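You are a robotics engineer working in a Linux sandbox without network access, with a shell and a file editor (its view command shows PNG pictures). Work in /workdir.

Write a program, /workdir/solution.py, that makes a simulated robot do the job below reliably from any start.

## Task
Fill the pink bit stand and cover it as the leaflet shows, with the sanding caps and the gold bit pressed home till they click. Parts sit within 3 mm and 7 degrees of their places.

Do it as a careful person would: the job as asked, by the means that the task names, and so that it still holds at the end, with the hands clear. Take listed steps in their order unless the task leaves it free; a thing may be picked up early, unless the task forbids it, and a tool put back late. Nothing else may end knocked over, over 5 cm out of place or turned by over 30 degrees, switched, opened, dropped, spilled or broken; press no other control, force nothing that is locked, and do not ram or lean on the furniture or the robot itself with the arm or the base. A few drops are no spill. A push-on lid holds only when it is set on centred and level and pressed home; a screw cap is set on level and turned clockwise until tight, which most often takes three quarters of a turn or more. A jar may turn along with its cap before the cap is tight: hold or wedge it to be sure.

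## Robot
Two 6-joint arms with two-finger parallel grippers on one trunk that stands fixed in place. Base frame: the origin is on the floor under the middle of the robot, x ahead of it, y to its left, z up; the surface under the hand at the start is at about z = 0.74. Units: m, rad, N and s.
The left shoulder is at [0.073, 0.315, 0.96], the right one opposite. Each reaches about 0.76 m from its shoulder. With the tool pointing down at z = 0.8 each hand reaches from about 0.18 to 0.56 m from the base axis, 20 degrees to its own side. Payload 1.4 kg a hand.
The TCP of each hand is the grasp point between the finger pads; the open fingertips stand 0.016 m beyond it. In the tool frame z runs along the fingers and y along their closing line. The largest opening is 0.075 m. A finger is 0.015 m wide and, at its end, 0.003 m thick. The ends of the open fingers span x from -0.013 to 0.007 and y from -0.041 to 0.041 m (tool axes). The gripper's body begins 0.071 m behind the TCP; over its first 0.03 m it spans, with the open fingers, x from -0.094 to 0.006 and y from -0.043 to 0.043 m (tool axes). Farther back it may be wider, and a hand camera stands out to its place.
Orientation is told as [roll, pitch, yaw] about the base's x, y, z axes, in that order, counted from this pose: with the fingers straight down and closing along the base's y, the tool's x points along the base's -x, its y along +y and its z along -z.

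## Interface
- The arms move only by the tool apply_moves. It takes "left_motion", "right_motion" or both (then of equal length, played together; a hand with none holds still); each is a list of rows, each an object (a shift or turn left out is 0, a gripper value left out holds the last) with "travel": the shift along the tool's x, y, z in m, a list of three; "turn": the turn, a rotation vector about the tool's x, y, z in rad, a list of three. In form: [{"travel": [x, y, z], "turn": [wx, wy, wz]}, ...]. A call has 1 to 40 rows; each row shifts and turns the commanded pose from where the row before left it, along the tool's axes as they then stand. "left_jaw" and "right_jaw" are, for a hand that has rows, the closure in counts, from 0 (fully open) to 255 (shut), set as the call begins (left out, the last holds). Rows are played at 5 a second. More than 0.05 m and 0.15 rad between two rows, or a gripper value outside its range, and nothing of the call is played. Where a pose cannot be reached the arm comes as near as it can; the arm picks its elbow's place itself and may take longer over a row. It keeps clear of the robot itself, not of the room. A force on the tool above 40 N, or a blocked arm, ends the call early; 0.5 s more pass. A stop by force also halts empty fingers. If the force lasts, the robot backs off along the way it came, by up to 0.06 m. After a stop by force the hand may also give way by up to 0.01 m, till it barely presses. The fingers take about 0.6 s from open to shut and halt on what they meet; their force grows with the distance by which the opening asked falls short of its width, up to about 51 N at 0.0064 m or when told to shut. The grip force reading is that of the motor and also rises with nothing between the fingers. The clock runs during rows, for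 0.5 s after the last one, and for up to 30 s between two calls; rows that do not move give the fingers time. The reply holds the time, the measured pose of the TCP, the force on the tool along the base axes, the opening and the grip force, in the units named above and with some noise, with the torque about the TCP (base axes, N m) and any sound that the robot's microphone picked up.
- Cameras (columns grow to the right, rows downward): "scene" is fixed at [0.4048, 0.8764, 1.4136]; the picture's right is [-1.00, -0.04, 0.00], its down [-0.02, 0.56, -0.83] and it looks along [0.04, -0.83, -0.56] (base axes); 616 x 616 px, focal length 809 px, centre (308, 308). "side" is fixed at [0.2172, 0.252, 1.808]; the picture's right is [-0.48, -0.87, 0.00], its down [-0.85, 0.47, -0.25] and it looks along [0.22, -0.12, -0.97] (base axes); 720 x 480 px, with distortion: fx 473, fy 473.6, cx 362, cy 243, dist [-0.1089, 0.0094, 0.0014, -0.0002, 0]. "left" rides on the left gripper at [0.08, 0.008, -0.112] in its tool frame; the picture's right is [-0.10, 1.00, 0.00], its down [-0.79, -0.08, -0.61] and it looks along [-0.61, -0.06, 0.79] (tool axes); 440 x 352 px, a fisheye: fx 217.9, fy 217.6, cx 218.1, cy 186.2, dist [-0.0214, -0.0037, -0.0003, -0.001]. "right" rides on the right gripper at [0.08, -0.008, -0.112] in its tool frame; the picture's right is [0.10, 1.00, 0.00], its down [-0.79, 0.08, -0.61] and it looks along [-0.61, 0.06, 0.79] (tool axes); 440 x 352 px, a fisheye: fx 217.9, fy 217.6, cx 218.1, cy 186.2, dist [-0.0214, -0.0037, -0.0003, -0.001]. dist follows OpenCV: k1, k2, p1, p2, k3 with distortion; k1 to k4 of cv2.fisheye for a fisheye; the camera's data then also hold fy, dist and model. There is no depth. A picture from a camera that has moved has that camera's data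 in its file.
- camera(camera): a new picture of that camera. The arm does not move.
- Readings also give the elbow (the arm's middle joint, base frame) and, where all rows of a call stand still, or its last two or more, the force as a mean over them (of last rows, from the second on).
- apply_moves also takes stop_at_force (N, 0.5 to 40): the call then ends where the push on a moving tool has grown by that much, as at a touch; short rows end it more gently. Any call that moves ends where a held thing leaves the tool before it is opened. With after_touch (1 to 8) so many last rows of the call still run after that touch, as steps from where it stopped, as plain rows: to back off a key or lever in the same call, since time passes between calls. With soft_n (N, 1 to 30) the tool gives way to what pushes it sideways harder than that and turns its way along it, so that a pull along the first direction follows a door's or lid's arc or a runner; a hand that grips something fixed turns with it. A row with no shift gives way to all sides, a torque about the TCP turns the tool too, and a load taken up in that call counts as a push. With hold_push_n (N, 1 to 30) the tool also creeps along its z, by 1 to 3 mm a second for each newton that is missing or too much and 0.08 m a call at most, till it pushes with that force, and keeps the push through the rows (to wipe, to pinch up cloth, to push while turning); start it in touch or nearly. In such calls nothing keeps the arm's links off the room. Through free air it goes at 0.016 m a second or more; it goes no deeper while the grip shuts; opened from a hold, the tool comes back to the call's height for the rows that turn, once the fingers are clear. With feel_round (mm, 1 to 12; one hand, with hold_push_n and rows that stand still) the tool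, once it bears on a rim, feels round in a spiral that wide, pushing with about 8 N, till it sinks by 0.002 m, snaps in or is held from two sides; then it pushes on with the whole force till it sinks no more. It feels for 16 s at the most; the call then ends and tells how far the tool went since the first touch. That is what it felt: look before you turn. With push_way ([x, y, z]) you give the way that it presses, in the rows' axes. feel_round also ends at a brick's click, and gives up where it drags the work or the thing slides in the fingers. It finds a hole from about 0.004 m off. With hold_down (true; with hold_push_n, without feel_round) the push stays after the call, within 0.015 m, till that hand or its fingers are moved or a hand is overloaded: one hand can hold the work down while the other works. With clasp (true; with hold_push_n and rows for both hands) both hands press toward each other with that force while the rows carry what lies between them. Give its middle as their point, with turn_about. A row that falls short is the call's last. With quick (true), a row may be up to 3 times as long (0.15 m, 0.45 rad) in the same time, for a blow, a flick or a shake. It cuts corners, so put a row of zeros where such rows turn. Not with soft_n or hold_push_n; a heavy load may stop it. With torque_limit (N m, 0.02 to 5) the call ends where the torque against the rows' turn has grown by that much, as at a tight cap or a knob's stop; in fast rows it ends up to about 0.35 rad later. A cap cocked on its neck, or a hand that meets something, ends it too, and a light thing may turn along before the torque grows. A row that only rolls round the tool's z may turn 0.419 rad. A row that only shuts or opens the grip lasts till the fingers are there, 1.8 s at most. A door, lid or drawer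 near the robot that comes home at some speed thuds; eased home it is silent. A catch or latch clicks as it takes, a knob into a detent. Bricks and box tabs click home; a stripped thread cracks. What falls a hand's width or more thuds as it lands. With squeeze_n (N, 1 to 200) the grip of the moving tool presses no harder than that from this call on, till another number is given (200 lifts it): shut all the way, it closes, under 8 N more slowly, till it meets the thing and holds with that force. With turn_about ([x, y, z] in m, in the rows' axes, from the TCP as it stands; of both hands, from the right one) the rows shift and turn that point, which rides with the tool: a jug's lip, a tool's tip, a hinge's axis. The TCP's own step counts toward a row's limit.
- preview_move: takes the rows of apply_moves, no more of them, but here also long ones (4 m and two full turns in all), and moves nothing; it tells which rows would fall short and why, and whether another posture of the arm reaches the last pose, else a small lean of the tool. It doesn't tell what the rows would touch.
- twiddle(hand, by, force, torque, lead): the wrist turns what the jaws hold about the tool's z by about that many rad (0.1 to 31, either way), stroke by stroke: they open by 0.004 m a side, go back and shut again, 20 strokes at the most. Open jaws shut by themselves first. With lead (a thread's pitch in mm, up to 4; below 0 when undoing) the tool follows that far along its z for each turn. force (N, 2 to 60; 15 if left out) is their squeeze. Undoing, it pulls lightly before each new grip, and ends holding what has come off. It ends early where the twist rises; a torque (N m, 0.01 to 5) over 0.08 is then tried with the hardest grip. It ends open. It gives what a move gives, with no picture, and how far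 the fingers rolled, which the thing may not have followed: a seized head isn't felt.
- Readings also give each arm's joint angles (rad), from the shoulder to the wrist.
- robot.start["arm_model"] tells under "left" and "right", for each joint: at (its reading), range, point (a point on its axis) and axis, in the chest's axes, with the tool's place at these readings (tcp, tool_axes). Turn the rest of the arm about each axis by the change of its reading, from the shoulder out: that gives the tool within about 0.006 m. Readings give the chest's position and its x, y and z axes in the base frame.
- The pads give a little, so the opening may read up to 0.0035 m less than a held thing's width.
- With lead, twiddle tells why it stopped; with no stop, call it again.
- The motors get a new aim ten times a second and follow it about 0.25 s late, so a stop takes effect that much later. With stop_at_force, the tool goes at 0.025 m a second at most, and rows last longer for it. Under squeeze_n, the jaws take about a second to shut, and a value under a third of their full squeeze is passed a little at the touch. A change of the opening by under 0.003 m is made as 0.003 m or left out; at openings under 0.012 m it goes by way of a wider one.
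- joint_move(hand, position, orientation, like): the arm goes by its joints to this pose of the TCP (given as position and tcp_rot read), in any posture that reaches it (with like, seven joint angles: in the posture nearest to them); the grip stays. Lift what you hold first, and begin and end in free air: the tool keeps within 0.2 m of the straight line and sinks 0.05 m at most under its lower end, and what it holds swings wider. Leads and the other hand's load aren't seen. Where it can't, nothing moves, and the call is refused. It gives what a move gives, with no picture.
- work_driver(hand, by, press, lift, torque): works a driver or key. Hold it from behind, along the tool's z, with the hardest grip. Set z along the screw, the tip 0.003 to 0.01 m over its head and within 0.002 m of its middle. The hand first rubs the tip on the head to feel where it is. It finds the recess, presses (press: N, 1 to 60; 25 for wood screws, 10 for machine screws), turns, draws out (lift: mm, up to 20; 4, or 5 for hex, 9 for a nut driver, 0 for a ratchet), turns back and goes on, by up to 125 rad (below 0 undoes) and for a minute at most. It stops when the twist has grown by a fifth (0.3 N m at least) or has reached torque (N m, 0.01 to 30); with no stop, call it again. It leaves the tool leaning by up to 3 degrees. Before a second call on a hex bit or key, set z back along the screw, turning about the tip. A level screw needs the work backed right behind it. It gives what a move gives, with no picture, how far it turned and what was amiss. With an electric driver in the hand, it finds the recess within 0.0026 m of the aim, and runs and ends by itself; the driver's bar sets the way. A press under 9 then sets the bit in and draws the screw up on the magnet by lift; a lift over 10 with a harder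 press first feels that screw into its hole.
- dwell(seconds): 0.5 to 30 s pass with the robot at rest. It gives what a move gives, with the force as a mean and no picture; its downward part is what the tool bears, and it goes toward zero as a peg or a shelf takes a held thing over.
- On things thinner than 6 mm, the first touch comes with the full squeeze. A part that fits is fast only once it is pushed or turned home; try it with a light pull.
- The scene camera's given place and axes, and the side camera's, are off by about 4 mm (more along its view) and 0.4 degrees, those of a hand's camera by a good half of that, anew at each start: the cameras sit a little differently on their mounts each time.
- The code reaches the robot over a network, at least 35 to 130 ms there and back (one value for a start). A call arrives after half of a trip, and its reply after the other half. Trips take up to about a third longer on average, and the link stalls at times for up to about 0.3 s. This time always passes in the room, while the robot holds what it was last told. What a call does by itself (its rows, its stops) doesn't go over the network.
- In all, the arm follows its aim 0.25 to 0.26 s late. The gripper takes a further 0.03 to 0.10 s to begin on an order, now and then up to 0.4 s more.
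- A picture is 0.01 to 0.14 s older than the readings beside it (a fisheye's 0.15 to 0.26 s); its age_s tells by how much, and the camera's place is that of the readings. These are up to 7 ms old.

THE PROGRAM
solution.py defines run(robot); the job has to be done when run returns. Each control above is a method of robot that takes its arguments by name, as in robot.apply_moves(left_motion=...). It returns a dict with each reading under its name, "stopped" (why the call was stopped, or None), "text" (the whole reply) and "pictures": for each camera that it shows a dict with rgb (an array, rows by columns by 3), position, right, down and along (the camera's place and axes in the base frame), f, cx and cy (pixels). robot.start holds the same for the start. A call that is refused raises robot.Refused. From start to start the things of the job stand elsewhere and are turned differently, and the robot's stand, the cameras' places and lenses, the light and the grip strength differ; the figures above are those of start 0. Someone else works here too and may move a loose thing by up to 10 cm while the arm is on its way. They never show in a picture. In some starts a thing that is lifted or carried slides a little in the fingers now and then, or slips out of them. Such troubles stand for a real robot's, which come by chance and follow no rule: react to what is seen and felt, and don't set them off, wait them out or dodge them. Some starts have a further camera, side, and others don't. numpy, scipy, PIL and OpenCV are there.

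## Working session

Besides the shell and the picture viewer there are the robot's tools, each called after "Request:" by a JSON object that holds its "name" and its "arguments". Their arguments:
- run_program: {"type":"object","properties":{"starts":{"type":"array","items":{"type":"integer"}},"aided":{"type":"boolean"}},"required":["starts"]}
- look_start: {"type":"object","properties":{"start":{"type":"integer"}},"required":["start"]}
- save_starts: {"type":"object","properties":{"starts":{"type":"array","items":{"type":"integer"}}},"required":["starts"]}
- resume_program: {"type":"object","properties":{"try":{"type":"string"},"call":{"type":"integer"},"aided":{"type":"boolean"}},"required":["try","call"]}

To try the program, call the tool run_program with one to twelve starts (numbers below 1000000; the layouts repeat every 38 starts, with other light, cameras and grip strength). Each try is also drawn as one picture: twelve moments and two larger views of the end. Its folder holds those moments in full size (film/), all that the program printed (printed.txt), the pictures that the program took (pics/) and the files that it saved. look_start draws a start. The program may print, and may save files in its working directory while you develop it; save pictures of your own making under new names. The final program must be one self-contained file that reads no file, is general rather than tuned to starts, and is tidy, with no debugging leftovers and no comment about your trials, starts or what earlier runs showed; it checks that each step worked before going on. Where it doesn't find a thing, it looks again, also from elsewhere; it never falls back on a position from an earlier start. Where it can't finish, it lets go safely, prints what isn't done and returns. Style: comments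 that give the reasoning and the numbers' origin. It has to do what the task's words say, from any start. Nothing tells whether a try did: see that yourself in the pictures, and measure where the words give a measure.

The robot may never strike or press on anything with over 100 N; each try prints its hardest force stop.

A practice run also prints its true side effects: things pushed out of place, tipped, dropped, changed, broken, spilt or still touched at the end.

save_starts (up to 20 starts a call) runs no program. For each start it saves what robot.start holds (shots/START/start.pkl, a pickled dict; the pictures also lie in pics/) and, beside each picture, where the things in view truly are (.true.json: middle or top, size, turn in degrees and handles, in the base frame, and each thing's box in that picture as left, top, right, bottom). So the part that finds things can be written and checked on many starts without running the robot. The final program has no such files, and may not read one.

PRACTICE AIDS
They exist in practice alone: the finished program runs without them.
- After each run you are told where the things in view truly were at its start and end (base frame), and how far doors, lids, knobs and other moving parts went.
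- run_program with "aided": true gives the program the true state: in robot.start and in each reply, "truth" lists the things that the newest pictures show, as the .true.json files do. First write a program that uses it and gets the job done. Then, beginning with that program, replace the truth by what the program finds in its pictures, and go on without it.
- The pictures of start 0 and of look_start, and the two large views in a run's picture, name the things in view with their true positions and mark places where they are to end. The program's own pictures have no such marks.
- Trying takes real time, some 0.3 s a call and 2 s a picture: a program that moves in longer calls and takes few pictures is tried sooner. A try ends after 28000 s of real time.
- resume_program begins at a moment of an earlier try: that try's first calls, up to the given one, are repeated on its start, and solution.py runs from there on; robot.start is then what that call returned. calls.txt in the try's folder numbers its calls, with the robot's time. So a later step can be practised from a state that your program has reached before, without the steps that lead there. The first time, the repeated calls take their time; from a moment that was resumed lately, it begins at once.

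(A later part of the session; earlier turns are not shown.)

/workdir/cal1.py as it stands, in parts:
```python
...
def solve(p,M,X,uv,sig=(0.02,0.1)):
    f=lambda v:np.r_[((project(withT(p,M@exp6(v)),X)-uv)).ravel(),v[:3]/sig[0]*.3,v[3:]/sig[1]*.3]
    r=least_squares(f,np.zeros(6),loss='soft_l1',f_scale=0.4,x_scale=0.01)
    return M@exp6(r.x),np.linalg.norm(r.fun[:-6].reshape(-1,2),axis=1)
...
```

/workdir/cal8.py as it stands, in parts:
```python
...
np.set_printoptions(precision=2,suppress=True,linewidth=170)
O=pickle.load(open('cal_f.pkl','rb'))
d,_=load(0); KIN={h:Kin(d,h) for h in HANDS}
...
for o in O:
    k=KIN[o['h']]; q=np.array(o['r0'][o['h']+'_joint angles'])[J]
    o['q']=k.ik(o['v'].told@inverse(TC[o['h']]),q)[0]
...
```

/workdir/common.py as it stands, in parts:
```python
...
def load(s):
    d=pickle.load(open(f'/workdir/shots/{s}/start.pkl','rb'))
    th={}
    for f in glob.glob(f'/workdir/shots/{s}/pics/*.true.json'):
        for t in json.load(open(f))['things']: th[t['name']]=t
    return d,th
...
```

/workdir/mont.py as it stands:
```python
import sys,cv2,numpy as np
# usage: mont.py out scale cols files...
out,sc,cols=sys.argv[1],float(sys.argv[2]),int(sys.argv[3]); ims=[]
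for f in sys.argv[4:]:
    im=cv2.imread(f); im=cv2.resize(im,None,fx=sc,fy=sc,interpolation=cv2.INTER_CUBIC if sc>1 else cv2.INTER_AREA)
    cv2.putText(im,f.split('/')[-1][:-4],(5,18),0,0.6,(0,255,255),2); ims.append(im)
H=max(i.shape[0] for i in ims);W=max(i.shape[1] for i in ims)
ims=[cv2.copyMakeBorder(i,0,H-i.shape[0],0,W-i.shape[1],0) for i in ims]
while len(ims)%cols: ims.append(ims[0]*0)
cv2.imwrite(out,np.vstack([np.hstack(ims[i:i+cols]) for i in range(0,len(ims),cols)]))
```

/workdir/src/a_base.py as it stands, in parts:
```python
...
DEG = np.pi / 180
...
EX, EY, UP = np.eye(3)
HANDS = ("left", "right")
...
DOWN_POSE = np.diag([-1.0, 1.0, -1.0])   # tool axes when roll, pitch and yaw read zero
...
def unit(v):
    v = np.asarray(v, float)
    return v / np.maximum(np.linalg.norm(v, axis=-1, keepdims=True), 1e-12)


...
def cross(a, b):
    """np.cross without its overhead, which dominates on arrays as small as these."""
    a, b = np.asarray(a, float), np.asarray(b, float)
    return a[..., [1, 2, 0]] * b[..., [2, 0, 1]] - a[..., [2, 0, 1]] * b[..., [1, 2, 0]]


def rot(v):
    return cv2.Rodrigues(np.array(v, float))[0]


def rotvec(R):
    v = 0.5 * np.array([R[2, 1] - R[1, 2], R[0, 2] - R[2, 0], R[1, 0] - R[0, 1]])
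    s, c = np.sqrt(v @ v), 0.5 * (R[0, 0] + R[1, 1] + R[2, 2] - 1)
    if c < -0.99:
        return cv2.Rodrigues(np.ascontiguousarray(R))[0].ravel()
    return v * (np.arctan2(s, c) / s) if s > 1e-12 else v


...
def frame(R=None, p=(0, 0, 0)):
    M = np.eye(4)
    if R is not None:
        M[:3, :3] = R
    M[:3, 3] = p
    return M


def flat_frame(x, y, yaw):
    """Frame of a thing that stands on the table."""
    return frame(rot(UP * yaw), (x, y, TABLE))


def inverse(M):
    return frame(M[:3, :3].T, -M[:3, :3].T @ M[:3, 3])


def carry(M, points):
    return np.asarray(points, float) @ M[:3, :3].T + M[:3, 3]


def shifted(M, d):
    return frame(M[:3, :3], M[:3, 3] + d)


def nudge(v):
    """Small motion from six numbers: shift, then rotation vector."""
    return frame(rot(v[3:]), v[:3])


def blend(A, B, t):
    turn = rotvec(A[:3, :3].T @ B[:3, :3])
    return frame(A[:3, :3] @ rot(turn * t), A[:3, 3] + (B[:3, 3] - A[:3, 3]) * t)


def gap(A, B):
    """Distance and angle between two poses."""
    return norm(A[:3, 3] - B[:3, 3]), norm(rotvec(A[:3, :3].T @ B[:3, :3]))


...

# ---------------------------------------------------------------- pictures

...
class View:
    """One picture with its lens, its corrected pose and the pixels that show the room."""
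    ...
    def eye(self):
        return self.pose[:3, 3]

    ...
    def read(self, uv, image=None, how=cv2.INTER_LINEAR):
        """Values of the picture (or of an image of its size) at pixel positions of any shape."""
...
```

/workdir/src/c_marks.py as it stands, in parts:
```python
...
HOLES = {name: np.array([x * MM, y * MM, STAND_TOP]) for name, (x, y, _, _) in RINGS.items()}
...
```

```bash
cd /workdir && cat > src/b_arm.py <<'EOF'
from a_base import *


# ---------------------------------------------------------------- the arms
# Lengths and ranges are those of robot.start["arm_model"]. Both arms are built alike: a turn about
# the upright, three pitch joints, a yaw joint and a roll, whose axis passes 44 mm beside the TCP.

SHOULDER = {"left": np.array([0.06, 0.3, 0.96]), "right": np.array([0.06, -0.3, 0.96])}
UPPER_ARM, FOREARM, FOREARM_RISE, WRIST, HAND, HAND_OFFSET = 0.264, 0.245, 0.06, 0.074, 0.1663, 0.044
JOINT_AXES = (2, 1, 1, 1, 2, 0)
ELBOW_KINK = np.arctan2(FOREARM_RISE, FOREARM)
LOW_LIMIT = np.array([-2.0, -1.536, ELBOW_KINK + 0.2 - np.pi / 2, -1.536, -1.536, -2.06])
HIGH_LIMIT = np.array([2.0, 2.06, 1.48, 1.536, 1.536, 2.06])


def spin(axis, angles):
    """Frames turned about one of their own axes, for an array of angles."""
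    M = np.zeros(np.shape(angles) + (4, 4))
    a, b = (axis + 1) % 3, (axis + 2) % 3
    M[..., axis, axis] = M[..., 3, 3] = 1
    M[..., a, a] = M[..., b, b] = np.cos(angles)
    M[..., b, a] = np.sin(angles)
    M[..., a, b] = -M[..., b, a]
    return M


def twist_slopes(M, point):
    """Shift of a point and turn (world axes) for each of the six small motions of frame M."""
    R = M[:3, :3]
    return np.block([[R, cross(R.T, point - M[:3, 3]).T], [np.zeros((3, 3)), R]])


class Arm:
    """Kinematics of one arm, as its motors read it and as it truly is. The difference is a small
    motion ahead of each joint, one at the TCP and one at the camera's mount."""

    def __init__(self, hand):
        self.shoulder = SHOULDER[hand]
        steps = (self.shoulder, (0.02, 0, 0), (0, 0, UPPER_ARM), (FOREARM, 0, FOREARM_RISE), (WRIST, 0, 0), (0, 0, 0))
        self.links = [frame(None, p) for p in steps] + [frame(rot(EY * np.pi / 2), (HAND, 0, -HAND_OFFSET))]
        self.mount = np.eye(4)             # the camera in the tool's frame, as it is given
        self.set_errors(np.zeros(48))

    def set_errors(self, x):
        small = [nudge(v) for v in x.reshape(8, 6)]
        self.true_links = [link @ e for link, e in zip(self.links, small)]
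        self.true_mount = self.mount @ small[7]

    def chain(self, q, links):
        """The frames ahead of the six joints, then the tool's. q may hold many postures."""
        frames = [links[0]]
        for i, axis in enumerate(JOINT_AXES):
            frames.append(frames[-1] @ spin(axis, q[..., i]) @ links[i + 1])
        return frames

    def read_pose(self, q):
        return self.chain(q, self.links)[-1]

    def pose(self, q):
        return self.chain(q, self.true_links)[-1]

    def jacobian(self, q, point):
        frames = self.chain(q, self.true_links)
        return np.stack([twist_slopes(M, point)[:, 3 + axis] for M, axis in zip(frames, JOINT_AXES)], 1)

    def read_angles(self, M):
        """The posture (elbow up) in which the motors read the pose M."""
        x, z = M[..., :3, 0], M[..., :3, 2]
        w = M[..., :3, 3] - HAND * z - HAND_OFFSET * x - self.shoulder
        base = np.arctan2(w[..., 1], w[..., 0])
        R = spin(2, -base)[..., :3, :3] @ M[..., :3, :3]
        pitch = np.arctan2(-R[..., 2, 2], R[..., 0, 2])
        yaw = np.arcsin(np.clip(R[..., 1, 2], -1, 1))
        R = (spin(2, -yaw) @ spin(1, -pitch))[..., :3, :3] @ R
        roll = np.arctan2(R[..., 1, 0], -R[..., 2, 0])
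        out = np.hypot(w[..., 0], w[..., 1]) - 0.02 - WRIST * np.cos(pitch)
        up = w[..., 2] + WRIST * np.sin(pitch)
        fore = np.hypot(FOREARM, FOREARM_RISE)
        bend = np.arccos(np.clip((out * out + up * up - UPPER_ARM ** 2 - fore ** 2) / (2 * UPPER_ARM * fore), -1, 1))
        lean = np.arctan2(out, up) - np.arctan2(fore * np.sin(bend), UPPER_ARM + fore * np.cos(bend))
        elbow = bend + ELBOW_KINK - np.pi / 2
        return np.stack([base, lean, elbow, pitch - lean - elbow, yaw, roll], -1)

    def angles(self, M):
        """The posture in which the tool truly has the pose M."""
        q = self.read_angles(M)
        for _ in range(4):
            q = self.read_angles(self.read_pose(q) @ np.linalg.inv(self.pose(q)) @ M)
        return q


def leeway(q):
    """Least distance of a posture from the joints' limits; negative if it is out of reach."""
    return np.minimum(q - LOW_LIMIT, HIGH_LIMIT - q).min(-1)


def reading_pose(reply, hand):
    roll, pitch, yaw = reply[hand + "_tcp_rot"]
    return frame(rot(UP * yaw) @ rot(EY * pitch) @ rot(EX * roll) @ DOWN_POSE, reply[hand + "_position"])
EOF
cat > cal10.py <<'EOF'
import sys; sys.path.insert(0,'src')
from b_arm import *
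from common import load
import pickle
np.set_printoptions(precision=2,suppress=True,linewidth=170)
d,_=load(0); O=pickle.load(open('cal_f.pkl','rb')); out={}
for h in HANDS:
    A=Arm(h); M=reading_pose(d,h); q=A.read_angles(M); print(q,d[h+'_joint angles'],gap(A.read_pose(q),M))
    A.mount=np.mean([inverse(reading_pose(load(s)[0],h))@View(h,load(s)[0]['pictures'][h]).told for s in range(10)],0); print((A.mount*1e3).round(1))
    u,_,vt=np.linalg.svd(A.mount[:3,:3]); A.mount[:3,:3]=u@vt
    Q=[o for o in O if o['h']==h]; S=[0,38,76]
    sig=np.r_[[.02]*6,np.tile([.003]*3+[.015]*3,6),[1e-5]*6,np.tile(np.r_[[.003]*6,[.002]*3,[.005]*3],3)]
    for i,a in enumerate(JOINT_AXES): sig[6*i+3+a]=0.05
    x=np.zeros(len(sig))
    def G(s):
        g=np.zeros((48,len(x))); g[:,:48]=np.eye(48); i=48+12*S.index(s)
        for j,a in enumerate(JOINT_AXES): g[6*j+3+a,i+j]=1
        g[42:,i+6:i+12]=np.eye(6); return g
    for it in range(8):
        H=np.diag(1/sig**2); b=-x/sig**2; chi=[]
        for o in Q:
            g=G(o['s']); A.set_errors(g@x); q=A.read_angles(o['v'].told@inverse(A.mount)); F=A.chain(q,A.true_links); C=F[-1]@A.true_mount; P=o['v'].pose
            Jx=np.hstack([twist_slopes(M,C[:3,3]) for M in F+[C]])@g; Jq=A.jacobian(q,C[:3,3])
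            e=np.r_[P[:3,3]-C[:3,3],rotvec(P[:3,:3]@C[:3,:3].T)]
            Wm=np.linalg.inv(o['cov']*2+Jq@Jq.T*0.0007**2); c=e@Wm@e/6; Wm=Wm/(1+c/4); chi.append(c)
            H+=Jx.T@Wm@Jx; b+=Jx.T@Wm@e
        x+=np.linalg.solve(H,b)
    print(np.sqrt(np.median(chi))); print(x.reshape(-1,6)*1e3)
    out[h]=dict(mount=A.mount,mean=x[:48],**{str(s):G(s)@x for s in S})
    A.set_errors(G(0)@x); M=A.pose(q); print(A.angles(M)-q)
pickle.dump(out,open('cal_arm.pkl','wb'))
EOF
python3 cal10.py
```

```text
[0.86 0.05 0.27 1.24 0.01 0.85] [-0.857, 0.049, 0.0, 1.845, 1.241, 1.58, -0.855] (np.float64(1.1102230246251565e-16), np.float64(1.2791617381298112e-16))
[[ -97.4 -787.2 -608.9   79.5]
 [ 995.2  -76.8  -59.8    7.8]
 [   0.3 -611.8  791.  -113.3]
 [   0.     0.     0.  1000. ]]
1.2178080711895172
[[ 6.9  -2.66 -8.46  6.74 -9.88 -3.78]
 [-1.19 -0.17 -0.03 -0.01  9.94  0.16]
 [ 0.35 -0.17  0.19 -1.3  -2.44 -0.68]
 [-1.24 -0.17  0.17  0.52 30.65  1.09]
 [-0.22 -0.15  0.36  0.1   2.8  17.  ]
 [-2.23  1.43  0.21  5.35  2.19  1.54]
 [ 0.89  0.22 -2.24 -1.61 -4.27  0.25]
 [ 0.    0.   -0.   -0.    0.    0.  ]
 [-0.49 -1.04  1.11 -0.23  0.37  0.98]
 [-0.86  0.13 -1.73 -6.2  -0.72  3.71]
 [-0.59  1.2  -2.82  0.14 -1.12 -1.78]
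 [ 0.97  0.07 -0.1   3.26  4.89 -3.42]
 [ 1.07 -0.12  1.7   0.2   0.81  0.82]
 [-0.04  0.11  0.8   2.27 -3.97 -0.13]]
[-0.  0. -0.  0. -0. -0.]
[ 0.83  0.43 -0.2   1.35 -0.    0.83] [0.833, 0.428, 0.0, 1.37, 1.349, 1.571, 0.831] (np.float64(8.326672684688674e-17), np.float64(7.376178304406375e-17))
[[  97.6 -787.1 -609.    79.5]
 [ 995.2   77.1   59.8   -7.8]
 [  -0.2 -612.   790.9 -111.9]
 [   0.     0.     0.  1000. ]]
0.9696915180010797
[[-14.19   4.93  -2.94  -6.64  -5.94  -4.76]
 [ -3.55  -0.36   0.15   2.97   3.55  -0.16]
 [  0.39  -0.36  -0.16   2.06  -2.24  -1.52]
 [ -1.65  -0.37  -1.18  -0.31 -59.4   -1.5 ]
 [  2.75  -0.42  -0.38  -4.01  -5.73  21.66]
 [ -3.91   0.96  -0.37 -38.46  -2.16   1.94]
 [  0.69  -0.25  -3.91  -4.1   -4.76  -3.17]
 [ -0.     0.    -0.    -0.     0.    -0.  ]
 [ -0.41   1.    -1.54  -0.27  -0.77   1.  ]
 [ -0.67   1.38  -0.38  -3.59  -2.41   2.28]
 [  0.27  -2.29   3.63   0.38   0.3   -1.13]
 [  0.54  -0.59  -0.9   -0.29   1.84  -3.05]
 [  0.13   1.3   -2.1   -0.32   0.54  -0.01]
 [  0.06   0.02  -0.29   2.66   1.04   0.73]]
[ 0. -0.  0. -0. -0. -0.]
```

```bash
cd /workdir && cat > dev2.py <<'EOF'
import sys,pickle; sys.path.insert(0,'/workdir'); sys.path.insert(0,'/workdir/src')
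from b_arm import *
from c_marks import *
np.set_printoptions(precision=2,suppress=True,linewidth=170)
CAL=pickle.load(open('/workdir/cal_arm.pkl','rb'))
SM=flat_frame(0.4171,0.0939,-1.05*DEG); TM=flat_frame(0.490,0.240,0)
def tool(p,yaw,tilt=0,roll=0):
    return frame(rot(UP*yaw*DEG)@rot(EY*-tilt*DEG)@rot(EX*roll*DEG)@DOWN_POSE,p)
def azim(h,p): return np.degrees(np.arctan2(p[1]-SHOULDER[h][1],p[0]-SHOULDER[h][0]))
def rad(h,p,tilt=0,spin_=0): return tool(p,azim(h,p),tilt)@frame(rot(UP*-spin_*DEG))
def back(M,d): return M@frame(None,(0,0,-d))
class Dev:
    def __init__(s,robot,start='0'):
        s.robot=robot; s.A={h:Arm(h) for h in HANDS}; s.log=[]; s.r=robot.start
        d=pickle.load(open('/workdir/shots/0/start.pkl','rb'))
        for h,a in s.A.items():
            a.mount=inverse(reading_pose(d,h))@View(h,d['pictures'][h]).told
            a.set_errors(CAL[h][start]); a.true_mount=CAL[h]['mount']@nudge(CAL[h][start][42:])
        s.take(robot.start); s.aim={h:s.A[h].read_pose(s.q[h]) for h in HANDS}; s.n=0
    def take(s,r):
        s.r=r; s.q={h:s.A[h].read_angles(reading_pose(r,h)) for h in HANDS}
    def pose(s,h): return s.A[h].pose(s.q[h])
    def qa(s,h): return s.A[h].read_angles(s.aim[h])
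    def play(s,h,qs,hold=1,**kw):
        rows=[];C=s.aim[h]
        for M in s.A[h].read_pose(np.array(list(qs)+[qs[-1]]*hold)):
            D=inverse(C)@M; rows.append({'travel':D[:3,3].tolist(),'turn':rotvec(D[:3,:3]).tolist()}); C=M
        if 'jaw' in kw: kw[h+'_jaw']=int(round(255*(1-kw.pop('jaw')/0.075)))
        r=s.robot.apply_moves(**{h+'_motion':rows},**kw); s.aim[h]=C; s.take(r)
        s.log.append(('move',h,qs[-1],r))
        if r['stopped']: print('STOPPED',r['stopped']); s.aim[h]=reading_pose(r,h)
        t=r['text']
        for l in t.split('\n'):
            if any(w in l.lower() for w in('sound','hear','click','thud')): print('   >>',l)
        return r
    def say(s,h,M=None,tag=''):
        P=s.pose(h); r=s.r
        print(tag,h[0],(P[:3,3]*1e3).round(1),'' if M is None else f'err {((P[:3,3]-M[:3,3])*1e3).round(1)} {(rotvec(P[:3,:3]@M[:3,:3].T)/DEG).round(1)}','F',r[h+'_contact_force'],'op',r[h+'_opening'],r[h+'_grip_force'],'t',r['time_s'])
    def swing(s,h,M,**kw):
        q=s.A[h].angles(M); assert leeway(q)>0,(h,M,q); q0=s.qa(h)
        for n in range(1,39):
            qs=q0+(q-q0)*(np.arange(n+1)/n)[:,None]; P=s.A[h].read_pose(qs)
            if all(gap(a,b)[0]<0.04 and gap(a,b)[1]<0.13 for a,b in zip(P,P[1:])): break
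        return s.play(h,qs[1:],**kw)
    def line(s,h,M,step=0.01,keep=False,**kw):
        A=s.A[h]; M0=s.pose(h) if keep else A.pose(s.qa(h)); d,a=gap(M0,M); n=int(max(d/step,a/0.1))+1
        qs=A.angles(np.array([blend(M0,M,i/n) for i in range(1,n+1)])); assert leeway(qs).min()>0,(h,M,qs[-1])
        if keep: qs=qs+s.qa(h)-s.q[h]
        return s.play(h,qs,**kw)
    def settle(s,h,M,tol=0.0004,n=5,pr=False):
        q=s.A[h].angles(M); E=[]
        for i in range(n+1):
            e=gap(s.pose(h),M)[0]; E.append(round(e*1e3,1))
            if e<tol or i==n: break
            s.play(h,[s.qa(h)+q-s.q[h]],hold=0)
        if pr: print('settle',E)
    def jaw(s,h,w,hold=4,**kw): return s.play(h,[s.qa(h)],hold=hold,jaw=w,**kw)
    def cam(s,c,tag=''):
        r=s.robot.camera(camera=c); p=r['pictures'][c]
        pose=s.pose(c)@s.A[c].true_mount if c in HANDS else None
        s.log.append(('cam',c,p,s.r,r.get('truth'),pose,tag,dict(s.q)))
        cv2.imwrite(f'c{s.n:02d}_{c[0]}_{tag}.png',p['rgb'][...,::-1]); s.n+=1; return r
    def truth(s,name,cam='scene'):
        r=s.robot.camera(camera=cam)
        for t in r.get('truth',[]):
            if name in t['name']: print('   truth',t['name'],t['centre'],t['tilt'],t['foot_top_z'])
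    def save(s): pickle.dump(s.log,open('log.pkl','wb'))
def watch(h,p,tilt=45,dist=0.05,spin_=0):
    return back(rad(h,p,tilt,spin_),dist)
EOF
cat > solution.py <<'EOF'
import sys; sys.path.insert(0,'/workdir')
from dev2 import *
def run(robot):
    D=Dev(robot); h='left'
    try:
        W=np.array([0.40,0.0,0.86])
        D.swing('right',watch('right',W,55,0.06))
        G=rad(h,[0.522,0.288,0.746+0.036],15)
        D.swing(h,shifted(G,UP*0.06),jaw=0.026); D.say(h)
        D.line(h,shifted(G,UP*0.03)); D.settle(h,shifted(G,UP*0.03),pr=True); D.cam(h,'pre')
        D.line(h,G,keep=True); D.say(h,G); D.settle(h,G,pr=True); D.cam(h,'at')
        r=D.jaw(h,0,hold=7,squeeze_n=12); D.say(h,G); print(r['text']); D.cam(h,'shut')
        D.line(h,shifted(G,UP*0.06),keep=True); D.say(h); D.cam(h,'up')
        D.swing(h,rad(h,W+UP*0.015,15)); D.say(h); D.cam(h,'show'); D.cam('right','show'); D.truth('blue')
        hole=carry(SM,HOLES['blue']); I=rad(h,hole+UP*0.036,15)
        D.swing(h,shifted(I,UP*0.03)); D.swing('right',watch('right',hole+UP*0.03,50,0.06))
        D.line(h,shifted(I,UP*0.003)); D.settle(h,shifted(I,UP*0.003),pr=True); D.cam(h,'over'); D.cam('right','over'); D.truth('blue')
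        for dz in (-0.004,-0.009,-0.013,-0.017,-0.021):
            D.line(h,shifted(I,UP*dz),keep=True,step=0.003); D.say(h,shifted(I,UP*dz))
        D.cam(h,'in'); D.cam('right','in'); D.truth('blue')
        D.jaw(h,0.024); D.line(h,shifted(I,UP*0.04)); D.cam(h,'done'); D.cam('right','done'); D.truth('blue')
    finally: D.save()
EOF
```

```text
(no output)
```

Request:
{"name": "run_program", "arguments": {"starts": [0], "aided": true}}

```text
start 0: the program ran to its end; ended at 46 s after 48 calls; force stops 0; side effects: none; picture: runs/008_start0/film.png
truly, at the start (base frame, m): bit stand middle [0.443, 0.093, 0.765], turned -1.0 degrees; orange polisher middle [0.497, 0.296, 0.767], turned -113.0 degrees; blue polisher middle [0.522, 0.288, 0.769], turned -90.0 degrees; green polisher middle [0.561, 0.182, 0.746], turned 166.0 degrees; yellow polisher middle [0.427, 0.305, 0.747], turned -155.0 degrees; pink polisher middle [0.573, 0.3, 0.746], turned 165.0 degrees; white polisher middle [0.563, 0.233, 0.746], turned -2.0 degrees; small mandrel middle [0.522, 0.224, 0.765], turned -90.0 degrees; medium mandrel middle [0.383, 0.268, 0.746], turned -136.0 degrees; large mandrel middle [0.561, 0.27, 0.75], turned 101.0 degrees; purple brush bit middle [0.522, 0.256, 0.767], turned -90.0 degrees; red felt bit middle [0.458, 0.224, 0.766], turned -90.0 degrees; drill handpiece middle [0.576, -0.154, 0.799], turned -90.0 degrees; clear dust cover middle [0.517, -0.259, 0.783], turned -169.0 degrees; small sanding cap middle [0.422, 0.19, 0.751], turned 180.0 degrees; medium sanding cap middle [0.422, 0.28, 0.755], turned -90.0 degrees
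truly, at the end (base frame, m): bit stand middle [0.443, 0.093, 0.765], turned -1.0 degrees; orange polisher middle [0.497, 0.296, 0.767], turned -113.0 degrees; blue polisher middle [0.374, 0.111, 0.77], turned -120.0 degrees; green polisher middle [0.561, 0.182, 0.746], turned 166.0 degrees; yellow polisher middle [0.426, 0.305, 0.747], turned -155.0 degrees; pink polisher middle [0.573, 0.3, 0.746], turned 165.0 degrees; white polisher middle [0.563, 0.233, 0.746], turned -2.0 degrees; small mandrel middle [0.522, 0.224, 0.765], turned -90.0 degrees; medium mandrel middle [0.383, 0.268, 0.746], turned -136.0 degrees; large mandrel middle [0.561, 0.27, 0.75], turned 101.0 degrees; purple brush bit middle [0.522, 0.256, 0.767], turned -90.0 degrees; red felt bit middle [0.458, 0.224, 0.766], turned -90.0 degrees; drill handpiece middle [0.576, -0.154, 0.799], turned -90.0 degrees; clear dust cover middle [0.517, -0.259, 0.783], turned -169.0 degrees; small sanding cap middle [0.422, 0.19, 0.751], turned 180.0 degrees; medium sanding cap middle [0.422, 0.28, 0.755], turned -90.0 degrees
 l [521.3 287.1 843.3]  F [-5.1, 1.1, -0.8] op 0.0256 0.1 t 6.0
settle [np.float64(0.8), np.float64(0.5), np.float64(1.2), np.float64(1.3), np.float64(0.9), np.float64(2.1)]
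 l [521.2 288.2 782.7] err [-0.8  0.2  0.7] [-0.2 -0.2  0.1] F [-1.5, -0.6, 1.5] op 0.0256 0.0 t 13.0
settle [np.float64(1.1), np.float64(1.3), np.float64(0.7), np.float64(0.9), np.float64(1.0), np.float64(1.2)]
 l [522.4 288.1 783. ] err [0.4 0.1 1. ] [ 0.1 -0.4  0. ] F [4.4, -0.2, 1.3] op 0.011 20.1 t 20.1
time_s: 20.1
left_position: [0.5262, 0.2869, 0.7862]
left_tcp_rot: [-0.028, -0.297, -0.014]
left_contact_force: [4.4, -0.2, 1.3]
left_mean force: [2.5, 0.13, 1.17]
left_torque: [0.04, 0.09, -0.02]
left_opening: 0.011
left_grip_force: 20.1
left_joint angles: [0.019, 0.815, 0.0, 1.456, 0.572, 1.545, 0.003]
left_elbow: [0.272, 0.296, 1.1409]
right_position: [0.3736, -0.0376, 0.884]
right_tcp_rot: [0.044, -0.885, 0.647]
right_contact_force: [1.0, 0.8, -0.3]
right_mean force: [0.92, 1.06, -0.5]
right_torque: [-0.03, -0.01, 0.0]
right_opening: 0.075
right_grip_force: 0.0
right_joint angles: [0.689, 0.113, 0.0, 2.346, -0.202, 1.559, 0.026]
right_elbow: [0.098, -0.268, 1.222]
left joints allow a turn about the tool's z of: [2.094, -2.094]
chest position: [-0.0002, 0.0, 0.9601]
chest axes: [[1.0, 0.0, 0.0], [0.0, 1.0, 0.0], [0.0, 0.0, 1.0]]
 l [522.6 288.2 841.7]  F [-5.8, -0.1, -0.1] op 0.011 20.1 t 22.1
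 l [400.2   0.1 874.6]  F [2.9, -3.0, 0.5] op 0.011 21.0 t 24.8
   truth blue polisher [0.4, 0.001, 0.862] 1 [0.838, 0.885]
settle [np.float64(1.8), np.float64(0.4), np.float64(0.8), np.float64(0.9), np.float64(1.1), np.float64(0.3)]
   truth blue polisher [0.372, 0.112, 0.786] 1 [0.762, 0.809]
 l [372.  110.1 795.7] err [-0.4 -0.6  3.7] [-0.  -0.1 -0.2] F [1.2, 0.6, 7.4] op 0.011 20.3 t 34.8
 l [372.1 110.3 795.7] err [-0.3 -0.4  8.7] [-0.1 -0.3 -0.2] F [2.1, -1.0, 6.9] op 0.011 20.2 t 36.1
 l [372.3 110.3 795.5] err [-0.1 -0.4 12.5] [-0.1 -0.3 -0.2] F [1.0, 0.0, 6.8] op 0.011 19.8 t 37.9
 l [372.4 110.2 795.5] err [ 0.  -0.5 16.5] [-0.2 -0.4 -0.2] F [0.8, -0.5, 5.8] op 0.011 19.8 t 39.9
 l [372.4 110.2 795.4] err [ 0.  -0.5 20.4] [-0.2 -0.4 -0.2] F [0.4, 0.4, 6.3] op 0.011 19.7 t 40.6
   truth blue polisher [0.373, 0.111, 0.784] 0 [0.76, 0.807]
   truth blue polisher [0.374, 0.111, 0.77] 2 [0.746, 0.793]
```

```bash
cd /workdir && python3 -c "
from dev2 import *
L=pickle.load(open('runs/008_start0/log.pkl','rb')); A=Arm('left')
for e in L[-16:]:
    if e[0]=='move':
        r=e[3]; print(e[1],r['time_s'],A.read_pose(e[2])[:3,3]*1e3,r['left_position'],r['left_contact_force'],r['left_torque'],r['stopped'],[l for l in r['text'].split('\n') if not l.startswith(('left_','right_','chest','time'))])
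"; cd runs/008_start0; python3 ../../mont.py ../../view/a.png 1 4 c*.png
```

```text
left 31.7 [372.29 103.86 803.01] [0.3729, 0.1046, 0.8034] [-2.4, 2.3, 0.6] [-0.01, -0.04, 0.01] None ["left joints allow a turn about the tool's z of: [0.0, -2.094]"]
left 32.5 [372.29 103.05 803.38] [0.3727, 0.1033, 0.8028] [-1.8, 2.1, 2.0] [0.01, 0.06, -0.1] None ["left joints allow a turn about the tool's z of: [0.0, -2.094]"]
left 33.2 [372.49 103.54 804.36] [0.3729, 0.1036, 0.8035] [0.7, -0.4, -1.5] [-0.14, 0.01, 0.02] None ["left joints allow a turn about the tool's z of: [0.0, -2.094]"]
left 34.8 [372.45 103.66 797.64] [0.3725, 0.1031, 0.8005] [1.2, 0.6, 7.4] [-0.09, 0.2, 0.02] None ["left joints allow a turn about the tool's z of: [0.0, -2.094]"]
left 36.1 [372.71 104.28 788.93] [0.3726, 0.1033, 0.8005] [2.1, -1.0, 6.9] [0.04, 0.19, -0.02] None ["left joints allow a turn about the tool's z of: [0.0, -2.094]"]
left 37.9 [372.51 104.86 776.24] [0.3728, 0.1033, 0.8003] [1.0, 0.0, 6.8] [-0.01, 0.11, -0.02] None ["left joints allow a turn about the tool's z of: [0.0, -2.094]"]
left 39.9 [371.43 105.81 759.89] [0.3729, 0.1032, 0.8003] [0.8, -0.5, 5.8] [-0.04, 0.1, 0.01] None ["left joints allow a turn about the tool's z of: [0.0, -2.094]"]
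left 40.6 [369.09 107.49 739.76] [0.3729, 0.1032, 0.8002] [0.4, 0.4, 6.3] [-0.06, 0.11, 0.03] None ['left hand out of reach, approached as far as the arm can: row 1 (row 1: the arm would meet the other arm; short by 0.003 m and 0.0 rad)', "left joints allow a turn about the tool's z of: [0.0, -2.094]"]
left 43.0 [369.09 107.49 739.76] [0.3733, 0.1028, 0.8008] [0.6, -0.2, 1.0] [-0.07, -0.01, -0.02] None ["left joints allow a turn about the tool's z of: [0.0, -2.094]"]
left 46.0 [373.14 104.12 840.82] [0.3809, 0.1309, 0.8876] [13.1, 11.1, -20.4] [-0.22, 1.35, 0.99] None ["left joints allow a turn about the tool's z of: [0.175, -1.396]"]
```

View /workdir/view/a.png

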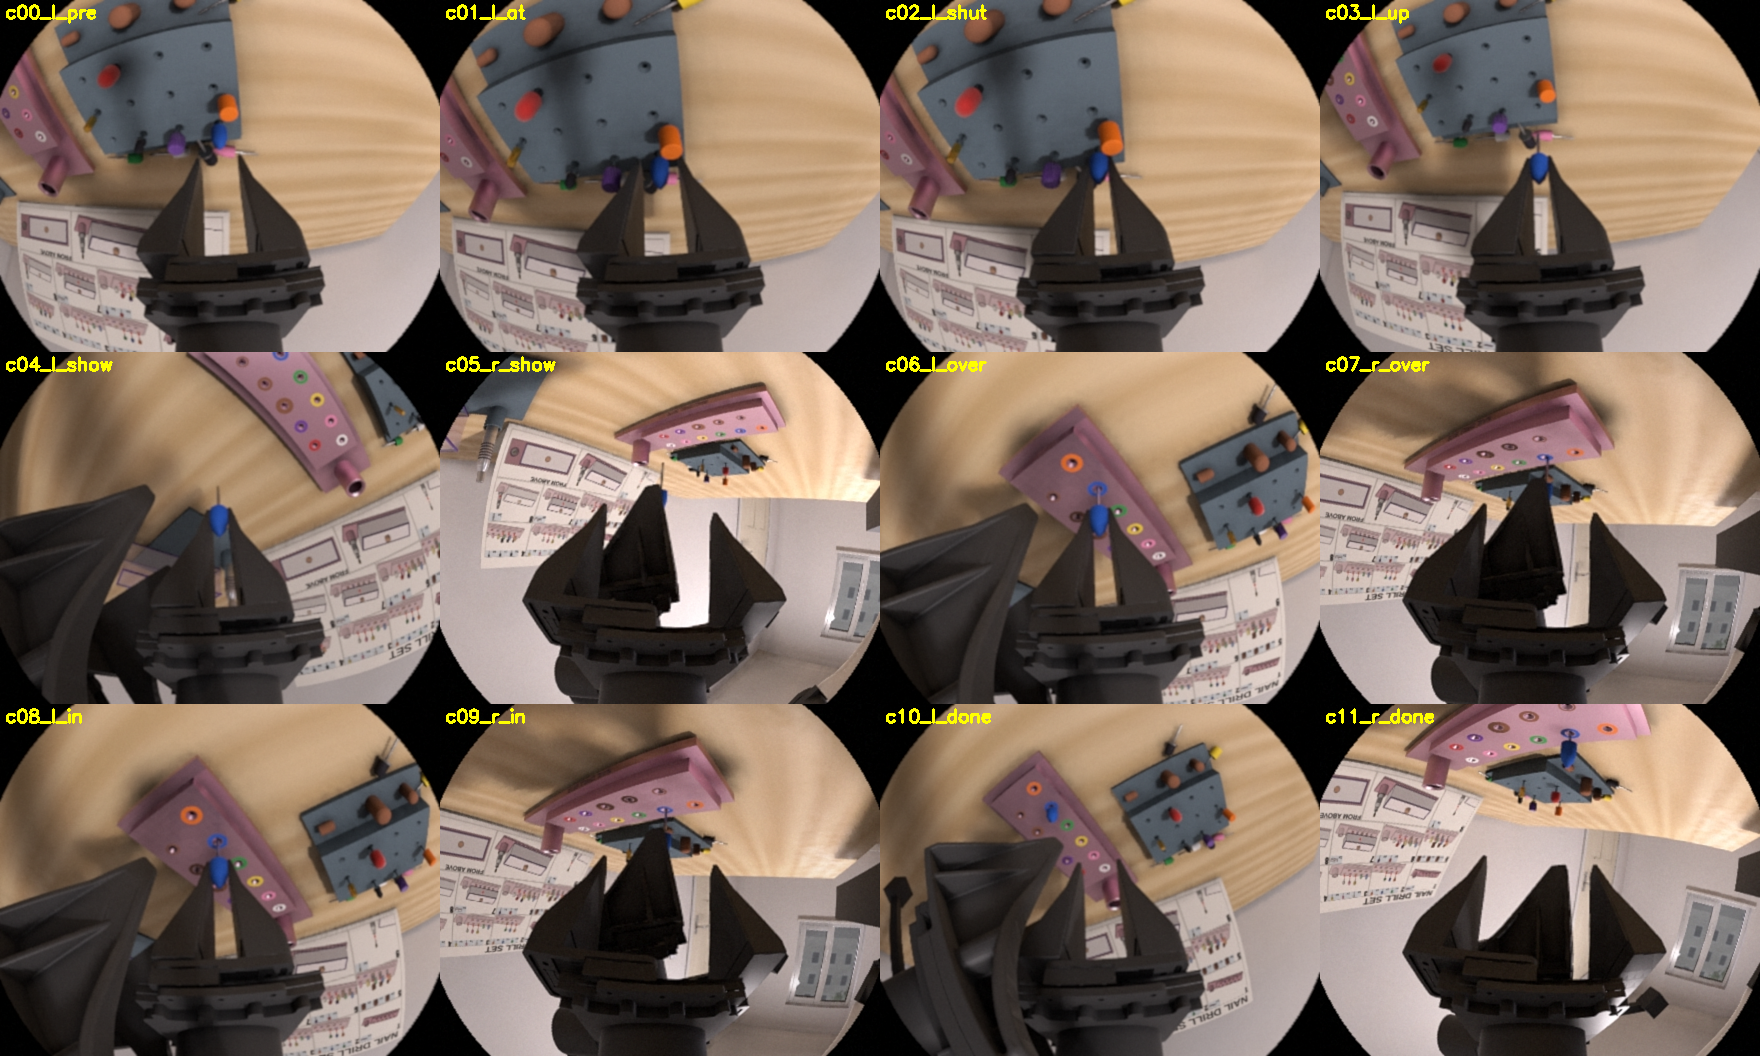

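```bash
cd /workdir && python3 -c "
from dev2 import *
L=pickle.load(open('runs/008_start0/log.pkl','rb')); A=Arm('left')
np.set_printoptions(precision=1)
p=None
for e in L:
    if e[0]=='move' and e[1]=='left':
        r=e[3]; q=A.read_angles(reading_pose(r,'left'))
        if p: print(r['time_s'],'dcmd',(e[2]-p[0])*1e3,'dq',(q-p[1])*1e3,'err',(q-e[2])*1e3,'xyz',(np.array(r['left_position'])-A.read_pose(e[2])[:3,3])*1e3,r['left_contact_force'])
        p=e[2],q
" | head -24; cat runs/008_start0/pics/*left.json | head -30 | tr -d '\n ' | head -c 900
```

```text
7.3 dcmd [ -0.4  39.1  57.1 -96.2   0.   -0.5] dq [  0.9  41.1  56.4 -97.5  -0.3   0.8] err [-1.7 -4.3  4.9 -2.7  1.7  4.8] xyz [-0.3 -0.3  0.7] [-6.4, 0.3, 0.8]
8.1 dcmd [ 1.7  4.3 -4.9  2.7 -1.7 -4.8] dq [ 3.1  1.3  2.  -3.5 -5.3 -5.7] err [-0.4 -7.3 11.7 -9.  -1.8  4. ] xyz [-0.7 -0.3  0.4] [-0.4, -0.8, 1.7]
8.9 dcmd [-1.3  3.  -6.9  6.3  3.5  0.8] dq [  0.1   8.5 -19.6  16.1  -0.    0. ] err [ 1.  -1.8 -1.   0.8 -5.4  3.2] xyz [ 0.4 -0.3  1. ] [-4.1, -0.5, 0.3]
9.6 dcmd [-1.4 -5.5 12.7 -9.8  3.6  0.8] dq [-4.6 -1.8 10.1 -6.3  9.4 -1.5] err [-2.1  2.  -3.6  4.3  0.5  0.9] xyz [-0.2 -0.9 -0.1] [8.8, 0.3, -1.3]
10.6 dcmd [ 3.2 -3.7  2.6 -3.5 -5.9  2.3] dq [ 3.2 -4.2  6.3 -6.1 -3.6  2.1] err [-2.1  1.4  0.2  1.8  2.7  0.7] xyz [-0.7 -0.5 -0.7] [-6.4, -0.1, -0.5]
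11.4 dcmd [-0.1  0.5 -3.7  2.5 -2.2  0.2] dq [ 2.6 -0.4 -7.9  3.3 -5.9 -0.4] err [ 0.6  0.5 -4.   2.5 -0.9  0.2] xyz [0.7 0.1 0.8] [2.1, -0.5, -0.7]
13.0 dcmd [ -3.1  49.9  45.3 -90.9   3.7   0. ] dq [ -1.4  42.   57.2 -99.3   0.1  -0.4] err [ 2.4 -7.4  7.9 -5.9 -4.5 -0.2] xyz [-0.1  0.3  1.5] [-1.5, -0.6, 1.5]
13.8 dcmd [ -1.8   7.9 -11.9   8.4   3.6   0.4] dq [ -5.5  11.  -15.1  11.1   7.4  -1.4] err [-1.4 -4.4  4.7 -3.1 -0.7 -2. ] xyz [-0.2 -0.8  0.9] [-4.3, 0.9, 0.6]
14.6 dcmd [ 3.7 -3.   3.2 -2.8 -3.8  1.8] dq [ 2.6 -0.8  1.5 -0.6 -0.7  2.5] err [-2.5 -2.2  3.  -1.   2.4 -1.4] xyz [-0.5 -0.8  0.2] [0.2, 1.0, 0.4]
15.3 dcmd [ 1.1 -2.2  1.7 -2.1 -3.1 -0.7] dq [ 3.9  0.5 -5.   2.4 -9.  -0.1] err [ 0.2  0.6 -3.7  3.6 -3.5 -0.8] xyz [ 0.3 -0.5  0.6] [-2.8, -0.8, 0.2]
16.1 dcmd [-2.8 -2.8  6.7 -4.6  5.9 -0.6] dq [-3.3 -0.4  6.1 -3.7  9.4 -1.2] err [-0.3  3.  -4.3  4.5 -0.  -1.5] xyz [-0.1 -0.2 -0.4] [1.8, -0.1, -0.1]
16.9 dcmd [ 0.5 -2.4  0.6 -0.9 -3.5  0.7] dq [-0.4 -4.   7.4 -6.4 -2.5  1.6] err [-1.1  1.3  2.6 -1.   1.  -0.6] xyz [-0.9 -0.4 -1.2] [4.3, -0.5, -2.5]
20.1 dcmd [ 0. -0.  0. -0. -0.  0.] dq [ 0.7 -4.1 -0.1 -1.9  0.4 -1.3] err [-0.5 -2.8  2.5 -2.8  1.4 -1.8] xyz [ 0.3 -0.1  0.7] [4.4, -0.2, 1.3]
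22.1 dcmd [   1.1  -82.3 -105.   193.7   -1.5    1.3] dq [   1.1  -78.8 -109.8  195.6   -0.3    1.1] err [-0.4  0.7 -2.3 -0.9  2.6 -2.1] xyz [0.8 0.1 0.3] [-5.8, -0.1, -0.1]
24.8 dcmd [-707.2  -77.2  -18.4   85.6   -0.6  -12.4] dq [-705.3  -78.4  -13.7   83.7   -5.4  -11.7] err [ 1.5 -0.4  2.4 -2.8 -2.2 -1.4] xyz [ 0.2  0.1 -0.4] [2.9, -3.0, 0.5]
26.5 dcmd [ 179.5 -251.1  609.4 -356.3    0.4    0.6] dq [ 175.  -251.4  613.  -360.5    4.    -0.1] err [-3.1 -0.8  6.  -7.1  1.4 -2.1] xyz [-0.9 -0.6 -1. ] [-1.9, 1.3, -0.1]
29.4 dcmd [ -0.8  57.2  41.1 -98.3   0.2  -0.8] dq [  2.3  54.1  36.  -92.1   7.8  -2.5] err [ 0.  -3.9  0.9 -0.8  9.  -3.8] xyz [1.1 0.9 1.1] [-0.2, -0.1, 3.1]
30.2 dcmd [-0.   3.9 -0.9  0.8 -9.   3.8] dq [  1.1   2.4   1.2  -1.7 -13.9   2.9] err [ 1.2 -5.3  3.  -3.4  4.1 -4.7] xyz [0.9 0.5 1.2] [-1.2, 0.3, 0.6]
30.9 dcmd [-1.1  1.4 -2.1  2.6  4.9  0.9] dq [-2.4  1.5  0.5 -1.8  3.2  2.5] err [-0.  -5.2  5.5 -7.8  2.4 -3.1] xyz [ 0.6 -0.1  0.8] [1.6, 0.1, 1.4]
31.7 dcmd [ 1.2 -0.1 -2.5  4.4  1.7 -1.6] dq [ 4.6  1.7 -3.8  7.1 -1.9 -0.4] err [ 3.3 -3.5  4.3 -5.1 -1.2 -1.8] xyz [0.6 0.7 0.4] [-2.4, 2.3, 0.6]
32.5 dcmd [-3.4 -1.7  1.3 -2.7  3.6 -1.2] dq [-5.1  3.  -1.9 -1.1  4.  -0.1] err [ 1.6  1.2  1.1 -3.5 -0.8 -0.7] xyz [ 0.4  0.3 -0.6] [-1.8, 2.1, 2.0]
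33.2 dcmd [ 1.7 -4.7  3.1 -1.6 -0.4 -1.1] dq [ 1.9 -1.5 -1.   2.5 -2.5  1.8] err [ 1.8  4.4 -3.   0.7 -3.   2.3] xyz [ 0.4  0.1 -0.9] [0.7, -0.4, -1.5]
34.8 dcmd [ -0.4  13.   13.  -29.3   2.2  -3.2] dq [ -2.7   3.2  10.4 -18.6   2.8  -2.6] err [-0.5 -5.4 -5.6 11.3 -2.3  2.9] xyz [ 0.  -0.6  2.9] [1.2, 0.6, 7.4]
36.1 dcmd [  2.2  21.8   8.5 -28.5  -0.6  -0.8] dq [ 0.6 -2.1  3.8 -4.6 -0.1  0.6] err [ -2.1 -29.3 -10.3  35.2  -1.9   4.2] xyz [-0.1 -1.  11.6] [2.1, -1.0, 6.9]
{"position":[0.1234,0.5228,1.0757],"right":[0.0931,0.9956,0.011],"down":[0.7896,-0.0806,0.6083],"along":[0.6066,-0.0479,-0.7936],"f":217.9,"cx":218.1,"cy":186.2,"fy":217.6,"dist":[-0.0214,-0.0037,-0.0003,-0.001],"model":"fisheye","age_s":0.23}{"position":[0.4195,0.2998,0.9013],"right":[0.1113,0.9938,-0.0015],"down":[0.5744,-0.0631,0.8161],"along":[0.811,-0.0917,-0.5779],"f":217.9,"cx":218.1,"cy":186.2,"fy":217.6,"dist":[-0.0214,-0.0037,-0.0003,-0.001],"model":"fisheye","age_s":0.239}{"position":[0.4178,0.2986,0.87],"right":[0.1143,0.9934,0.0032],"down":[0.5769,-0.069,0.8139],"along":[0.8087,-0.0912,-0.5811],"f":217.9,"cx":218.1,"cy":186.2,"fy":217.6,"dist":[-0.0214,-0.0037,-0.0003,-0.001],"model":"fisheye","age_s":0.217}{"position":[0.4185,0.2987,0.8706],"right":[0.1134,0.9935,0.0037],"down":[0.5731,-0.0685,0.8166],"along":[0.8116,-0.0906,-0.5772],"f":217.9,"cx":218.1,"cy":186.2,"fy":217
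```

```bash
cd /workdir && python3 -c "
from dev2 import *
L=pickle.load(open('runs/008_start0/log.pkl','rb')); A=Arm('right')
R=[e[3] for e in L if e[0]=='move'][3:17]
for k in ('position','tcp_rot','joint angles','contact_force'): print(k,np.std([r['right_'+k] for r in R],0)*1e3)
A=Arm('left'); np.set_printoptions(precision=1)
def qj(r):
    j=np.array(r['left_joint angles'])[[0,1,3,4,5,6]]; return (j-[0,0,np.pi/2,0,np.pi/2,0])*[-1,1,1,1,1,-1]
p=None
for e in L[:30]:
    if e[0]=='move' and e[1]=='left':
        r=e[3]; q=qj(r)
        if p: print(r['time_s'],'dcmd',(e[2]-p[0])*1e3,'dq',(q-p[1])*1e3,'err',(q-e[2])*1e3,'fk-pos',(np.array(r['left_position'])-A.read_pose(q)[:3,3])*1e3)
        p=e[2],q
    if e[0]=='cam' and e[1]=='left':
        C=View('left',e[2]).told; D=inverse(A.read_pose(qj(e[3])))@C; print('   cam',D[:3,3]*1e3,rotvec(D[:3,:3])*1e3)
"
```

```text
position [0.   0.05 0.03]
tcp_rot [0. 0. 0.]
joint angles [0.   0.35 0.   0.   0.   0.   0.  ]
contact_force [463.63 632.66 274.14]
7.3 dcmd [ -0.4  39.1  57.1 -96.2   0.   -0.5] dq [  0.  42.  54. -96.  -2.   0.] err [-1.5 -4.2  5.4 -3.   0.5  5.2] fk-pos [0.1 0.1 0.2]
8.1 dcmd [ 1.7  4.3 -4.9  2.7 -1.7 -4.8] dq [ 3.  2.  1. -4. -4. -5.] err [-0.2 -6.5 11.3 -9.8 -1.8  5. ] fk-pos [-0.2 -0.1  0.2]
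8.9 dcmd [-1.3  3.  -6.9  6.3  3.5  0.8] dq [  0.   8. -20.  18.   0.   0.] err [ 1.2 -1.5 -1.8  1.9 -5.4  4.2] fk-pos [ 0.  -0.1 -0.1]
9.6 dcmd [-1.4 -5.5 12.7 -9.8  3.6  0.8] dq [-5. -1. 12. -9.  7.  0.] err [-2.4  3.  -2.6  2.7 -1.9  3.4] fk-pos [0.1 0.4 0.7]
10.6 dcmd [ 3.2 -3.7  2.6 -3.5 -5.9  2.3] dq [ 4. -6.  5. -5.  0.  0.] err [-1.6  0.7 -0.2  1.3  3.9  1.1] fk-pos [-0.3 -0.4 -0.4]
11.4 dcmd [-0.1  0.5 -3.7  2.5 -2.2  0.2] dq [ 3.  0. -7.  3. -7.  0.] err [ 1.5  0.2 -3.4  1.7 -0.8  0.9] fk-pos [-0.1 -0.4  0. ]
   cam [  78.7    6.9 -112.7] [-497.4 -544.5 1600.8]
13.0 dcmd [ -3.1  49.9  45.3 -90.9   3.7   0. ] dq [ -3.  42.  54. -98.   0.   0.] err [ 1.6 -7.7  5.2 -5.4 -4.5  0.9] fk-pos [-0.9  0.3 -0.8]
13.8 dcmd [ -1.8   7.9 -11.9   8.4   3.6   0.4] dq [ -4.  11. -12.  11.   7.  -2.] err [-0.7 -4.6  5.1 -2.7 -1.1 -1.5] fk-pos [ 0.2 -0.3  0. ]
14.6 dcmd [ 3.7 -3.   3.2 -2.8 -3.8  1.8] dq [ 2.  0.  0.  0. -1.  2.] err [-2.4 -1.6  2.   0.   1.7 -1.4] fk-pos [-0.   0.1  0. ]
15.3 dcmd [ 1.1 -2.2  1.7 -2.1 -3.1 -0.7] dq [ 3.  2. -5.  3. -7.  0.] err [-0.5  2.7 -4.7  5.2 -2.2 -0.7] fk-pos [0.4 0.1 0.7]
16.1 dcmd [-2.8 -2.8  6.7 -4.6  5.9 -0.6] dq [-3. -2.  5. -3.  7.  0.] err [-0.8  3.4 -6.4  6.7 -1.1 -0.2] fk-pos [-0.1  0.4 -0.3]
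16.9 dcmd [ 0.5 -2.4  0.6 -0.9 -3.5  0.7] dq [ 0. -5. 10. -9.  0.  0.] err [-1.3  0.8  3.  -1.4  2.4 -0.8] fk-pos [-0.  -0.1 -0.1]
   cam [  78.3    7.1 -113.1] [-497.5 -545.3 1600.1]
20.1 dcmd [ 0. -0.  0. -0. -0.  0.] dq [ 0. -4. -1. -2.  0.  0.] err [-1.3 -3.2  2.  -3.4  2.4 -0.8] fk-pos [-0.4  0.2 -0.3]
   cam [  78.8    7.3 -112.4] [-496.1 -543.1 1599.7]
22.1 dcmd [   1.1  -82.3 -105.   193.7   -1.5    1.3] dq [   2.  -78. -110.  198.    0.    0.] err [-0.4  1.1 -3.   1.   3.9 -2.1] fk-pos [ 0.3 -0.2  0. ]
   cam [  78.4    7.4 -112.5] [-498.2 -546.2 1599.9]
24.8 dcmd [-707.2  -77.2  -18.4   85.6   -0.6  -12.4] dq [-706.  -79.  -13.   82.   -7.  -11.] err [ 0.8 -0.7  2.3 -2.6 -2.5 -0.7] fk-pos [ 0.2  0.2 -0.1]
   cam [  78.4    8.  -112.5] [-496.9 -544.6 1599.3]
26.5 dcmd [ 179.5 -251.1  609.4 -356.3    0.4    0.6] dq [ 175. -250.  611. -360.    5.   -2.] err [-3.7  0.4  3.9 -6.4  2.1 -3.3] fk-pos [-0.3  0.4 -0.1]
29.4 dcmd [ -0.8  57.2  41.1 -98.3   0.2  -0.8] dq [  2.  53.  39. -92.   9.  -1.] err [-0.9 -3.7  1.8 -0.1 10.9 -3.6] fk-pos [ 0.5 -0.3  0.3]
30.2 dcmd [-0.   3.9 -0.9  0.8 -9.   3.8] dq [  1.   3.   0.  -2. -14.   1.] err [ 0.2 -4.6  2.7 -2.9  5.9 -6.4] fk-pos [0.2 0.1 0.2]
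30.9 dcmd [-1.1  1.4 -2.1  2.6  4.9  0.9] dq [-1.  0.  1. -4.  1.  4.] err [ 0.3 -6.   5.8 -9.5  2.  -3.3] fk-pos [-0.4  0.2 -0.3]
31.7 dcmd [ 1.2 -0.1 -2.5  4.4  1.7 -1.6] dq [ 5.  2. -5. 11. -1.  0.] err [ 4.1 -4.   3.3 -2.8 -0.7 -1.6] fk-pos [-0.1 -0.4 -0.3]
32.5 dcmd [-3.4 -1.7  1.3 -2.7  3.6 -1.2] dq [-5.  3. -2. -2.  3.  2.] err [ 2.5  0.8  0.1 -2.2 -1.3  1.6] fk-pos [-0.3 -0.2 -0.4]
```

```bash
cd /workdir && python3 - <<'EOF'
import re
s=open('dev2.py').read()
s=s.replace("E.append(round(e*1e3,1))","E.append(round(float(e)*1e3,1))")
s=s.replace("if any(w in l.lower() for w in('sound','hear','click','thud')): print('   >>',l)","if not l.startswith(('left_','right_','chest','time','left joints','right joints')): print('   >>',l[:200])")
open('dev2.py','w').write(s)
EOF
cat > solution.py <<'EOF'
import sys; sys.path.insert(0,'/workdir')
from dev2 import *
def run(robot):
    D=Dev(robot); h='left'; rng=np.random.default_rng(0); out=open('o.txt','w')
    def pr(tag):
        r=D.r; print(tag,r['time_s'],((np.array(r['left_position'])-D.aim[h][:3,3])*1e3).round(1),((D.q[h]-D.qa(h))*1e3).round(0),r['left_contact_force'],file=out)
    try:
        D.swing('right',rad('right',[0.25,-0.35,0.95]))
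        G=rad(h,[0.45,0.2,0.85],15)
        D.swing(h,G,hold=0); pr('swing')
        for i in range(3): D.take(robot.dwell(seconds=0.5)); pr('dwell')
        for i in range(4): D.play(h,[D.qa(h)],hold=0); pr('zero')
        for i in range(2): D.play(h,[D.qa(h)],hold=5); pr('zero6')
        for k in range(4):
            G=shifted(G,rng.normal(size=3)*0.015)
            D.line(h,G,hold=k); pr(f'line hold{k}')
            for i in range(2): D.take(robot.dwell(seconds=0.5)); pr('dwell')
            D.play(h,[D.qa(h)],hold=0); pr('zero')
        for k in range(12):
            G=shifted(G,rng.normal(size=3)*0.001)
            D.line(h,G,hold=0); pr(f'small')
        for k in range(12):
            G=shifted(G,unit(rng.normal(size=3))*0.005)
            D.line(h,G,hold=0,step=0.001); pr(f'slow5')
        for k in range(12):
            G=shifted(G,unit(rng.normal(size=3))*0.005)
            D.line(h,G,hold=4,step=0.005); pr(f'hold5')
    finally: D.save(); out.close()
EOF
```

```text
(no output)
```

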